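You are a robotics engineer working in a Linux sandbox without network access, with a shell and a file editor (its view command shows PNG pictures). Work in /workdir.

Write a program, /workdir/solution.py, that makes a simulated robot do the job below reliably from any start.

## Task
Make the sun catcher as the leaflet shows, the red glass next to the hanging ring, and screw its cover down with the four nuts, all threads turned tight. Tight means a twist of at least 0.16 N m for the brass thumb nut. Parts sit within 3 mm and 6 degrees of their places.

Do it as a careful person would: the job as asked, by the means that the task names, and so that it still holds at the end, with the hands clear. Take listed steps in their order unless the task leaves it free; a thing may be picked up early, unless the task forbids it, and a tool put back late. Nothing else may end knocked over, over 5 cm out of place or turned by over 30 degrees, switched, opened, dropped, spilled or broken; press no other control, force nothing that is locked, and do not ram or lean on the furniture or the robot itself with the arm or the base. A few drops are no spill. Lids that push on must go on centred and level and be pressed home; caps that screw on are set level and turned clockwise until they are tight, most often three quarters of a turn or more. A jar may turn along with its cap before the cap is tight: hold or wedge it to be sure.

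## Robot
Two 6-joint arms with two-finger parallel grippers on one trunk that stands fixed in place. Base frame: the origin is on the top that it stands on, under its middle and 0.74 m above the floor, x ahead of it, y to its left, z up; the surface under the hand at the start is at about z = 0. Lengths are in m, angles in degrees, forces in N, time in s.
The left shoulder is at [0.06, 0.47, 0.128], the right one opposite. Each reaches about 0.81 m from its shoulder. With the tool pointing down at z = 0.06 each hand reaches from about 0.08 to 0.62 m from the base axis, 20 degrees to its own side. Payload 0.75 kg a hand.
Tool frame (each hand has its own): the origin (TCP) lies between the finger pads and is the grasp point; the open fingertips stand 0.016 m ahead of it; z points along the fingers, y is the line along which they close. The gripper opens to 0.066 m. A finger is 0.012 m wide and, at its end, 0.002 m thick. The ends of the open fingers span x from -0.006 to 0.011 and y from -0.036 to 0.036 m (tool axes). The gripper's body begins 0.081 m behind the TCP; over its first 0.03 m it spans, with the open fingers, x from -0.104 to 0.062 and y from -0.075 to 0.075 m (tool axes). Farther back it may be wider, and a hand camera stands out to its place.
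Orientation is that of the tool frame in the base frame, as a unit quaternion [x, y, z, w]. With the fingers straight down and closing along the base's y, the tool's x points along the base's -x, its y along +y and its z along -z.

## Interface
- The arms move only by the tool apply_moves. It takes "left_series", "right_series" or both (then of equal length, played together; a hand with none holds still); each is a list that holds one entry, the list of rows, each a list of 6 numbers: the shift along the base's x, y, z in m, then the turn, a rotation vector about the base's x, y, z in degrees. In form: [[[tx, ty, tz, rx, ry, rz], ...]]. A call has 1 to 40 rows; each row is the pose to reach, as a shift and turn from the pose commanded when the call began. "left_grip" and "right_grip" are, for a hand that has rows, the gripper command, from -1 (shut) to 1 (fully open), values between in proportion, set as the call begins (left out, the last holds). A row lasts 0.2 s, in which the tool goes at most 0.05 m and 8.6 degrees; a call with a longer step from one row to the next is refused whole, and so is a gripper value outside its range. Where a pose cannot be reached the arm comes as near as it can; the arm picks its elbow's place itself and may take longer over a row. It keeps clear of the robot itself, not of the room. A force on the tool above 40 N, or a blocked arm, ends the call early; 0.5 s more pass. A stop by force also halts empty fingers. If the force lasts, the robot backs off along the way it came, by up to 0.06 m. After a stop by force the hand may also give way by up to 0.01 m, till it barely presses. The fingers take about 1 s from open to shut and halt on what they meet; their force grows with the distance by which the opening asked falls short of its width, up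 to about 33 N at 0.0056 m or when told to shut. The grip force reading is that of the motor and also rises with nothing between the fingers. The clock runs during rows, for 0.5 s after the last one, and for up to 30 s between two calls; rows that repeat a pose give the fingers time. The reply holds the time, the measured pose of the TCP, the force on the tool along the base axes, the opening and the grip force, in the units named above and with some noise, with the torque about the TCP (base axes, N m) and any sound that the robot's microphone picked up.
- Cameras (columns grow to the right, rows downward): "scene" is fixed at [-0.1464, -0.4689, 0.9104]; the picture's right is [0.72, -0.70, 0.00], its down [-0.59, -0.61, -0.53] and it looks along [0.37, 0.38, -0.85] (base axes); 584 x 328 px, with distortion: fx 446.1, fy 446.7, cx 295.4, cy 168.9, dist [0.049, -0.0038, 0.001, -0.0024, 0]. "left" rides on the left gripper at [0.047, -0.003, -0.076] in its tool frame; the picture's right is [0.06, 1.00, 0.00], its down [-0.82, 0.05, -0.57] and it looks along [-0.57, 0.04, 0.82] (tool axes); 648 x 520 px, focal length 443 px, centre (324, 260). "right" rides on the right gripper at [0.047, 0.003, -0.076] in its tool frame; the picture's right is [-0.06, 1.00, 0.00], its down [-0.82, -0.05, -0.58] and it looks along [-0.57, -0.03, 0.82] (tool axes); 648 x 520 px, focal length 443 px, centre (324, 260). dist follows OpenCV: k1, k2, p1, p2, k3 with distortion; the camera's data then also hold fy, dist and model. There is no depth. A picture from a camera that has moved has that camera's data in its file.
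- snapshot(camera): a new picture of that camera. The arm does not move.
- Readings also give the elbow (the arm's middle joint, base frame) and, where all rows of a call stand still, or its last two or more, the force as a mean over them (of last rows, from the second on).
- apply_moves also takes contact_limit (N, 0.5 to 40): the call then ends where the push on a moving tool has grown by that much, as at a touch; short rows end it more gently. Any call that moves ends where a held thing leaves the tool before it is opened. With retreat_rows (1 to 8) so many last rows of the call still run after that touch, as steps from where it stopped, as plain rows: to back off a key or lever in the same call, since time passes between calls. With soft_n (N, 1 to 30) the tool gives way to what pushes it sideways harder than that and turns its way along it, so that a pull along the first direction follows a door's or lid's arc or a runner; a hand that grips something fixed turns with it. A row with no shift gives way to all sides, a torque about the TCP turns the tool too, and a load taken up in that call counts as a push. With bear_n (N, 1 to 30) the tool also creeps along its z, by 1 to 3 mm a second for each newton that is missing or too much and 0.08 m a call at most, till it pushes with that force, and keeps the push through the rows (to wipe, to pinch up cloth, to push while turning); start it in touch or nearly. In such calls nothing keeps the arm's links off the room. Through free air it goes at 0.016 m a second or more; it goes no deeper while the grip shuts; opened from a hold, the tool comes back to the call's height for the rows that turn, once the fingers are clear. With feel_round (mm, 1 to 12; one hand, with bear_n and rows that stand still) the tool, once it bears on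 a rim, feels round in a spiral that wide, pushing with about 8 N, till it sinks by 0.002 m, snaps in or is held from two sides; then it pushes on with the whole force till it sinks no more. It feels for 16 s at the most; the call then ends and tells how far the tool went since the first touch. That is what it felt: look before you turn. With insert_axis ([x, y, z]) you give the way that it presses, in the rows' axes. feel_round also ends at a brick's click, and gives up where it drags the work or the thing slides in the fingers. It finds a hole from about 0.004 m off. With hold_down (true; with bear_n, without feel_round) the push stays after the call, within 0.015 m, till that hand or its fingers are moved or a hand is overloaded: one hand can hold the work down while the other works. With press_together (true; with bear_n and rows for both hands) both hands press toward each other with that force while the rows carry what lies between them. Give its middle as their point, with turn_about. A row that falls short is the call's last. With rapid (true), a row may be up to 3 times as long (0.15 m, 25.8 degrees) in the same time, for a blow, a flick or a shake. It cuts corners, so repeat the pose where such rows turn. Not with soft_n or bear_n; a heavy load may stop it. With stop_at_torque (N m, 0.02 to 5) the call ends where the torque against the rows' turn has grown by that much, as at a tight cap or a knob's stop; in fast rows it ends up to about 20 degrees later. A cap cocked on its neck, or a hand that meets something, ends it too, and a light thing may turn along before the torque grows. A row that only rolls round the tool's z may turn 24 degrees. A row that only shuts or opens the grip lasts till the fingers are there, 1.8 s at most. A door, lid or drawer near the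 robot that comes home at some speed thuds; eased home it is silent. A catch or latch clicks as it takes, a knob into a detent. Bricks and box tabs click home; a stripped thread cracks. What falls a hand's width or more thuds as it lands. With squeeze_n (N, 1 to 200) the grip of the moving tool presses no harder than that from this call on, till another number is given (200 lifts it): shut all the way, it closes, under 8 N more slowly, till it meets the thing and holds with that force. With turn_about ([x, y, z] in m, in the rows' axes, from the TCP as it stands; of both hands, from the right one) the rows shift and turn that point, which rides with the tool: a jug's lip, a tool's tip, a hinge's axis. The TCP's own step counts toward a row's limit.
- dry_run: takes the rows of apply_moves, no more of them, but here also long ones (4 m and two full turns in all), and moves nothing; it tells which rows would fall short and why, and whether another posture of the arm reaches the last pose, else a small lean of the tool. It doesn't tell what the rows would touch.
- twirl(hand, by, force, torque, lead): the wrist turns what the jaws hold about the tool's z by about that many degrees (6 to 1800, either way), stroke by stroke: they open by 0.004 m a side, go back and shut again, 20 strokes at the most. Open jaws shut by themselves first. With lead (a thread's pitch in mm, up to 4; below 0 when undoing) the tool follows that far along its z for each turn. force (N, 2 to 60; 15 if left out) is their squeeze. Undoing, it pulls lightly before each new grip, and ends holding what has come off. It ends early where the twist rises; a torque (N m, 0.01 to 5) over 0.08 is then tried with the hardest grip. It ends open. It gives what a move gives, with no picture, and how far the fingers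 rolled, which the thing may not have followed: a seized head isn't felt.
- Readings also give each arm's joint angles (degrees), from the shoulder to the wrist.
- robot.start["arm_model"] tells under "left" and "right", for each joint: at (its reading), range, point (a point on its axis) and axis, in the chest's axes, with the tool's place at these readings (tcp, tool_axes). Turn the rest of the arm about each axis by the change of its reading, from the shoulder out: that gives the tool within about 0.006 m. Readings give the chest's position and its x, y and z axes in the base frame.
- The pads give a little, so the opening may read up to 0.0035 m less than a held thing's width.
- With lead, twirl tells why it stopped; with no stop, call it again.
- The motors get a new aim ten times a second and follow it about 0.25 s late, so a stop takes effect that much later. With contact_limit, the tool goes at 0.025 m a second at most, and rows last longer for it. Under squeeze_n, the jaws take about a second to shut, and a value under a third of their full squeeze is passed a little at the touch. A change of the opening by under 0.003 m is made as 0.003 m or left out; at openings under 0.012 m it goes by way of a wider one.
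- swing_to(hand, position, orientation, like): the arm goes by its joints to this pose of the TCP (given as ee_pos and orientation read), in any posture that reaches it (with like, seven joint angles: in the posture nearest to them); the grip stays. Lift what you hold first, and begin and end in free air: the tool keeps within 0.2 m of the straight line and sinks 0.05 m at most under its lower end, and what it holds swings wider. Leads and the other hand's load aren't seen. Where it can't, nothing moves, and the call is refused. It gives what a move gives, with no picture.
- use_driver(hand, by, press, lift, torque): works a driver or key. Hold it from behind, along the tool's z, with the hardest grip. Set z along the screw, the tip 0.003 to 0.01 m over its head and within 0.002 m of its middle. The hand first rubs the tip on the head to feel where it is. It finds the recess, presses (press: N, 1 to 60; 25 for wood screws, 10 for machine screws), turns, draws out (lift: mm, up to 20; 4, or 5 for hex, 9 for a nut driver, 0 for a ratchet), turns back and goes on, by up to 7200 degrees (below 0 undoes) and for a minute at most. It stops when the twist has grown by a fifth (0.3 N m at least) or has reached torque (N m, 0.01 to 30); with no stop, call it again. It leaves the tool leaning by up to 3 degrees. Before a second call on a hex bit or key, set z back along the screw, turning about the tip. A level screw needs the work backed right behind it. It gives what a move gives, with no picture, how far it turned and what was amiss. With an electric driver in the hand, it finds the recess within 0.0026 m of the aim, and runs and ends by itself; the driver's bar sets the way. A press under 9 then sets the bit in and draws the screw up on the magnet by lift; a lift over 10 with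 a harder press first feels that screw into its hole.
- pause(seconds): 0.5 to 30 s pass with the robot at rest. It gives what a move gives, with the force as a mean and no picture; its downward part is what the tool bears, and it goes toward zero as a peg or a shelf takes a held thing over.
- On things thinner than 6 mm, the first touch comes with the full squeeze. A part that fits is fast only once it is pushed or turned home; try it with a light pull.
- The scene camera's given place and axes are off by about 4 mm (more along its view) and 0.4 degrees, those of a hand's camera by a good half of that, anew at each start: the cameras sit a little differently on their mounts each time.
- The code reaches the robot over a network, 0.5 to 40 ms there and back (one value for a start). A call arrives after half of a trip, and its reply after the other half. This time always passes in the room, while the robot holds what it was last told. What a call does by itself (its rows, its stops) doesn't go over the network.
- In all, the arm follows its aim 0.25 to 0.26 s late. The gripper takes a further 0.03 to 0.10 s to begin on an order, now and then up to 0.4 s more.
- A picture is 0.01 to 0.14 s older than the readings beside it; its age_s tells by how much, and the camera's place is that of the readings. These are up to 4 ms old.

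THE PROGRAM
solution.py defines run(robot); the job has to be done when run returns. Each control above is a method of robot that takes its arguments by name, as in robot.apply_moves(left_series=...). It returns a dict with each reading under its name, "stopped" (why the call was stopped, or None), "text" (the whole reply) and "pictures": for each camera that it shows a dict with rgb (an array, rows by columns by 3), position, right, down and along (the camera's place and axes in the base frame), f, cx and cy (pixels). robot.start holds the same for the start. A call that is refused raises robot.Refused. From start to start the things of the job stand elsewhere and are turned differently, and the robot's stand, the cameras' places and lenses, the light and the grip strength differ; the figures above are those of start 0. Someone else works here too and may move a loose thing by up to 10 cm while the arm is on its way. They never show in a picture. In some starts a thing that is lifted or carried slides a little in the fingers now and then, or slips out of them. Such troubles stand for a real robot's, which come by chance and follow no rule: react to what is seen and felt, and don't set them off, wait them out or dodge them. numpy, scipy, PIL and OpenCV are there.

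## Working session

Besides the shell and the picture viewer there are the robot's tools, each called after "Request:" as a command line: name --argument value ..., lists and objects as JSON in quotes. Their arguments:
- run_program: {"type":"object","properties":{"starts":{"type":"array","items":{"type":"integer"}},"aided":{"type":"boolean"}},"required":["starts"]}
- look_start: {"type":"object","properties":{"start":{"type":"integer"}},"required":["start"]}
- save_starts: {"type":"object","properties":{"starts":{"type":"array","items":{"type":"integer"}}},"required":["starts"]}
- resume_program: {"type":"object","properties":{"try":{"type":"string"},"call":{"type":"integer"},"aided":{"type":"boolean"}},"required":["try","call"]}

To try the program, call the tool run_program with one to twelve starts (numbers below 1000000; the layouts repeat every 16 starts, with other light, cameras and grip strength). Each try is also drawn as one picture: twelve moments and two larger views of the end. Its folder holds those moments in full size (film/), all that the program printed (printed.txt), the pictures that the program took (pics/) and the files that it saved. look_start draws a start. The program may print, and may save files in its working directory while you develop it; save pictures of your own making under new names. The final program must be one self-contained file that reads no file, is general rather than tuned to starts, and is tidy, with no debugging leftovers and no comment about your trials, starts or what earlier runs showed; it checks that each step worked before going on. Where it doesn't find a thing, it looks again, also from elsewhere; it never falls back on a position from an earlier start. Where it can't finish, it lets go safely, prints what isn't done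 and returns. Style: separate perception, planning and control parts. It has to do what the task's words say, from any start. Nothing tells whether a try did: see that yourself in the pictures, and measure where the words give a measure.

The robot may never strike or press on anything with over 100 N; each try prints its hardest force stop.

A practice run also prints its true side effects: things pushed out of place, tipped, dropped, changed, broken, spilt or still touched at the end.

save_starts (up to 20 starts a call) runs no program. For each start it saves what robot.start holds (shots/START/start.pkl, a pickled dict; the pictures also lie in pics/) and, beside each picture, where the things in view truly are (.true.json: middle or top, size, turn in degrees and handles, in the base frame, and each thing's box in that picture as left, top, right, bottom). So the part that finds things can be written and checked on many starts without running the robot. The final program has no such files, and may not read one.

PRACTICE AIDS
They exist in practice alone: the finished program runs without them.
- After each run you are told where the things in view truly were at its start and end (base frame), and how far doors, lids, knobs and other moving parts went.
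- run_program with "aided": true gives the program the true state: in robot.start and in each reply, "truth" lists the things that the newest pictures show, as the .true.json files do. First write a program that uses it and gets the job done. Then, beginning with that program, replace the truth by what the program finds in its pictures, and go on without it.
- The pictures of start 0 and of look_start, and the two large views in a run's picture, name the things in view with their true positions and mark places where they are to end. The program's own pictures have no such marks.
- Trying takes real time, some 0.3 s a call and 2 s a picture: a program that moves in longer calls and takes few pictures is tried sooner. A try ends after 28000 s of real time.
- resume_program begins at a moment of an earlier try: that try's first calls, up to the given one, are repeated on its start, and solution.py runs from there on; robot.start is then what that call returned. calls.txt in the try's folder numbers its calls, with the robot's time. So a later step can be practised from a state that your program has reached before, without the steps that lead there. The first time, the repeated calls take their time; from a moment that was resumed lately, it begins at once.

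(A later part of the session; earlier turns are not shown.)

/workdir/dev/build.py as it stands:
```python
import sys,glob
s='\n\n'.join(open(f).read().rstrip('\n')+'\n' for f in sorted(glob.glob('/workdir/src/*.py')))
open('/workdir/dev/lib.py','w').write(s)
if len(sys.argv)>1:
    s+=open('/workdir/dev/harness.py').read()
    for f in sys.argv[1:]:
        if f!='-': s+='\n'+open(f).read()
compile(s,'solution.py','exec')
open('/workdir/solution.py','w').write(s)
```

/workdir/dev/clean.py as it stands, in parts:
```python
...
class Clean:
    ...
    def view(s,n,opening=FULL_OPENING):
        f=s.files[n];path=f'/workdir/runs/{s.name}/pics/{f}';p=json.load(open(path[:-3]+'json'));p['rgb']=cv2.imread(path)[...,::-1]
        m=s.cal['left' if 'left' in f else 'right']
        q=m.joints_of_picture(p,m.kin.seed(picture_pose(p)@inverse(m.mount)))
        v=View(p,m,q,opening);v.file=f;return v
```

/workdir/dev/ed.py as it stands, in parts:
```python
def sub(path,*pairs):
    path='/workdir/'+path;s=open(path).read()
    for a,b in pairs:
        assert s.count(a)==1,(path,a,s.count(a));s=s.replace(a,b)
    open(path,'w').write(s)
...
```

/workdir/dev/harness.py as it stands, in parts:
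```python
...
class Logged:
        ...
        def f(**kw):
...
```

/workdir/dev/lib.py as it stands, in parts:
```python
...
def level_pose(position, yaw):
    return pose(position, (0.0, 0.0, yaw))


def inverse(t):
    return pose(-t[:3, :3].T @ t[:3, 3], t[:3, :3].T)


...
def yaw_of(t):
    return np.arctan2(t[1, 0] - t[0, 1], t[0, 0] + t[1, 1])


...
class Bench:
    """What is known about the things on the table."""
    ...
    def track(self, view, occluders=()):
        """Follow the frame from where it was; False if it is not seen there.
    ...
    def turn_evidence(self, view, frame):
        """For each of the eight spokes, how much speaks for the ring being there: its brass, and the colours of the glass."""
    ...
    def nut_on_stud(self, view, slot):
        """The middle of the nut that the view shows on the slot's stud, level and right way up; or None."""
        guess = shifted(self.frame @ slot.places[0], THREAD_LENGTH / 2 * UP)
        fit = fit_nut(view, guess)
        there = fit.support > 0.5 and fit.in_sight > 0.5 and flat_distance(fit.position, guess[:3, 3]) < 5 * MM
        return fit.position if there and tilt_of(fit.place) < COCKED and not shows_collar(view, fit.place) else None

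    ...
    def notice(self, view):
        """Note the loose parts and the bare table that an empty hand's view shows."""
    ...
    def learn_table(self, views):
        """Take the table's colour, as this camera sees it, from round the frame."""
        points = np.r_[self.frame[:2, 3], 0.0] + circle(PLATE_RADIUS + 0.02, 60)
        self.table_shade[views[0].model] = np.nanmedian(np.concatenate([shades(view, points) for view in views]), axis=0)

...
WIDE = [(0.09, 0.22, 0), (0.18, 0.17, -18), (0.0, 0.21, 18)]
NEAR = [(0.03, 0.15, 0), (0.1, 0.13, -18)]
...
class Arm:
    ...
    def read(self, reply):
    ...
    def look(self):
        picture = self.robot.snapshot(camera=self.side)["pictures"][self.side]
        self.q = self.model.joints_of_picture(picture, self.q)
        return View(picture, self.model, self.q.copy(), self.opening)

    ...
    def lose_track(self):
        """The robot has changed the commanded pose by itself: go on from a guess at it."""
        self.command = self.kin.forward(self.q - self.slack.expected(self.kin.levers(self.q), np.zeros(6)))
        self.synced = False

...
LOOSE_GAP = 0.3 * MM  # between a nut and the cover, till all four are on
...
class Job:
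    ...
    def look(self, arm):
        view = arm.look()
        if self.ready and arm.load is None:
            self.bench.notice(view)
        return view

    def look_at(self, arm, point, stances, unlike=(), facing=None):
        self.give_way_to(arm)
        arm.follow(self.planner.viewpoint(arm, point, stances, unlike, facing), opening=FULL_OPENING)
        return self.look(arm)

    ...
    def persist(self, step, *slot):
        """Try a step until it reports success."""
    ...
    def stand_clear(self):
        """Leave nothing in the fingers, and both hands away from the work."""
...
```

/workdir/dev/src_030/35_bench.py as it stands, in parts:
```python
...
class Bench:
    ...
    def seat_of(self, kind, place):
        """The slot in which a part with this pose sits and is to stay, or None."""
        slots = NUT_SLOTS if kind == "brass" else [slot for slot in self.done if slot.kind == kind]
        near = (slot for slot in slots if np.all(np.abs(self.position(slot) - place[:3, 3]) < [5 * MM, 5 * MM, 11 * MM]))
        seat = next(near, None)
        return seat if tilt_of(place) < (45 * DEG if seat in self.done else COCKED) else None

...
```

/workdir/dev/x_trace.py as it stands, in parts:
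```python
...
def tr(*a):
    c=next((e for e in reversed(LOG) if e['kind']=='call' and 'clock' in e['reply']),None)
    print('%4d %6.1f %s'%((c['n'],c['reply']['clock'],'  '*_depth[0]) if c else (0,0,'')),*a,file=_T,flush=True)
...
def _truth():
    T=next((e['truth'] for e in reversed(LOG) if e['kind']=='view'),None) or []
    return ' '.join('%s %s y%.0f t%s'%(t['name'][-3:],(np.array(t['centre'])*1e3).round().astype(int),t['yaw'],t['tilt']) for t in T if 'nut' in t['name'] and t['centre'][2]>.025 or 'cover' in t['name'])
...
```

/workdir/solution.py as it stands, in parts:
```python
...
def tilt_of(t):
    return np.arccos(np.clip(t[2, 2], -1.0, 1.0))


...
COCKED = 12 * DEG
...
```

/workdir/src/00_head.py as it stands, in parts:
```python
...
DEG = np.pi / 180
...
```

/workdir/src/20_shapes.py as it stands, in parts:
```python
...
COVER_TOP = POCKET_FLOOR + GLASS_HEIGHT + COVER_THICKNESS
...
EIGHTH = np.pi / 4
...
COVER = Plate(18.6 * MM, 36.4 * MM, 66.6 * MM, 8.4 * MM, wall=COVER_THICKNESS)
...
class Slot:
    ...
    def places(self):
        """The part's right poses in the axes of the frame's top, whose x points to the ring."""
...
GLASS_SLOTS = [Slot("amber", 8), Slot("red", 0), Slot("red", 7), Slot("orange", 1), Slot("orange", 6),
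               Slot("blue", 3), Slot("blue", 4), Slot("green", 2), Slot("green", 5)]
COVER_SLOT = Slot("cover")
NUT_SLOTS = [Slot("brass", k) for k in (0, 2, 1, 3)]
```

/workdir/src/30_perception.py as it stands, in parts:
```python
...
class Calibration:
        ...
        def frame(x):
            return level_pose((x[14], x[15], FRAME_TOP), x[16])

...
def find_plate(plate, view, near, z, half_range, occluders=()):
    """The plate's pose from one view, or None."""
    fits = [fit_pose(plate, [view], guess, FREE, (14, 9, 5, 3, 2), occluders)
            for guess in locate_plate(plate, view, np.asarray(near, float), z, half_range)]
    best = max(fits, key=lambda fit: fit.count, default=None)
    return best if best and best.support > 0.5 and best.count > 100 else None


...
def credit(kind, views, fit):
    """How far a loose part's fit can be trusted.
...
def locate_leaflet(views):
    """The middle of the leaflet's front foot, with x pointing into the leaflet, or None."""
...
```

```bash
cd /workdir
python - <<'EOF'
import sys;sys.path.insert(0,'/workdir/dev')
from clean import *
C=Clean('030_start208');B=Bench();B.frame=C.frame
first=[C.view(n) for n in C.ns[:27]]
B.leaflet=locate_leaflet(first)
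for a in C.cal: B.learn_table([v for v in first[:17] if v.model is C.cal[a]])
for v in first: B.notice(v)
B.done=GLASS_SLOTS+[COVER_SLOT]+NUT_SLOTS[:3]
v=C.view(850);f=find_plate(COVER,v,C.frame[:3,3],COVER_TOP,.1);off=COVER_SLOT.places[0]
fr=f.place@inverse(off);ev=B.turn_evidence(v,fr);fr=fr@level_pose((0,0,0),ev.argmax()*EIGHTH);print(f.support,fr[:3,3]*1e3,yaw_of(fr)/DEG,ev)
B.frame=fr;print(B.track(v),[B.nut_on_stud(v,s) is not None for s in NUT_SLOTS])
pickle.dump(dict(values={a:C.cal[a].values for a in C.cal},frame=B.frame,leaflet=B.leaflet,shade={a:B.table_shade[C.cal[a]] for a in C.cal},bare=B.bare),open('/workdir/dev/state208.pkl','wb'))
EOF
cat > dev/x_208.py <<'EOF'
def experiment(robot):
    now=robot.start;S=_pk.load(open('/workdir/dev/state208.pkl','rb'))
    robot.start=_pk.load(open('/workdir/shots/208/start.pkl','rb'));robot.n=781
    job=Job(robot);job.ready=True;B=job.bench
    for a in job.arms:
        a.model.values=S['values'][a.side];a.model.fitted=True;B.table_shade[a.model]=S['shade'][a.side];a.read(now);a.lose_track()
    B.frame,B.leaflet,B.bare=S['frame'],S['leaflet'],S['bare'];B.done=GLASS_SLOTS+[COVER_SLOT]+NUT_SLOTS[:3]
    job.gaps={s:LOOSE_GAP for s in NUT_SLOTS[:3]}
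    job.look_at(job.arms[1],np.array([.255,.26,0]),NEAR+WIDE)
    try:
        job.persist(job.put,NUT_SLOTS[3]);job.arms[0].look();tr(_truth())
    except GivingUp as e: print('gave up',e)
    job.stand_clear()
EOF
sed -i 's/^wrap_in(globals(),.attitude_of_nut.,args=slice(0,0))/wrap_in(globals(),"attitude_of_nut",args=slice(0,0))/' dev/x_trace.py; python dev/build.py dev/x_trace.py dev/x_208.py
```

```text
0.9113924050632911 [195.68  20.61  12.31] 85.0023961520902 [ 0.    1.2   5.79  1.2   0.    1.16 -0.01  1.2 ]
True [True, True, True, False]
```

Request:
resume_program --try "030_start208" --call 781 --aided true

```text
start 208: the program ran to its end; ended at 1233 s after 59 calls; force stops 0; side effects: none; picture: runs/032_start208/film.png
truly, at the start (base frame, m): round pocket frame middle [0.208, 0.014, 0.02], turned 0.0 degrees; amber glass sun middle [0.285, -0.32, 0.017], turned -80.0 degrees; orange glass wedge middle [0.294, -0.152, 0.017], turned -37.0 degrees; red glass wedge middle [0.348, -0.32, 0.017], turned -79.0 degrees; red glass wedge middle [0.099, -0.236, 0.009], turned -82.0 degrees; orange glass wedge middle [0.416, -0.26, 0.016], turned -84.0 degrees; green glass wedge middle [0.106, -0.162, 0.009], turned 64.0 degrees; blue glass wedge middle [0.305, -0.243, 0.017], turned -180.0 degrees; blue glass wedge middle [0.152, -0.369, 0.012], turned 136.0 degrees; green glass wedge middle [0.42, -0.32, 0.015], turned -68.0 degrees; fretted cover middle [0.313, 0.26, 0.023], turned -90.0 degrees; brass thumb nut middle [0.079, 0.28, 0.007], turned 77.0 degrees; brass thumb nut middle [0.029, 0.188, 0.007], turned -143.0 degrees; brass thumb nut middle [0.177, 0.179, 0.015], turned -90.0 degrees; sun catcher leaflet middle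 [0.567, 0.021, 0.133], turned -89.0 degrees; slab glass board middle [0.285, -0.25, 0.004], turned -90.0 degrees
truly, at the end (base frame, m): round pocket frame middle [0.202, 0.03, 0.02], turned -5.0 degrees; amber glass sun middle [0.201, 0.02, 0.012], turned 108.0 degrees; orange glass wedge middle [0.155, 0.044, 0.012], turned 153.0 degrees; red glass wedge middle [0.225, 0.065, 0.012], turned 63.0 degrees; red glass wedge middle [0.185, 0.069, 0.012], turned 107.0 degrees; orange glass wedge middle [0.25, 0.036, 0.012], turned 17.0 degrees; green glass wedge middle [0.152, 0.004, 0.012], turned -162.0 degrees; blue glass wedge middle [0.178, -0.026, 0.012], turned -118.0 degrees; blue glass wedge middle [0.216, -0.03, 0.012], turned -72.0 degrees; green glass wedge middle [0.247, -0.004, 0.012], turned -27.0 degrees; fretted cover middle [0.201, 0.02, 0.024], turned -95.0 degrees; brass thumb nut middle [0.265, 0.073, 0.039], turned -120.0 degrees; brass thumb nut middle [0.137, -0.033, 0.034], turned 141.0 degrees; brass thumb nut middle [0.254, -0.044, 0.034], turned 53.0 degrees; brass thumb nut middle [0.148, 0.084, 0.034], turned -12.0 degrees; fretwork board middle [0.284, 0.261, 0.01], turned -90.0 degrees
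```

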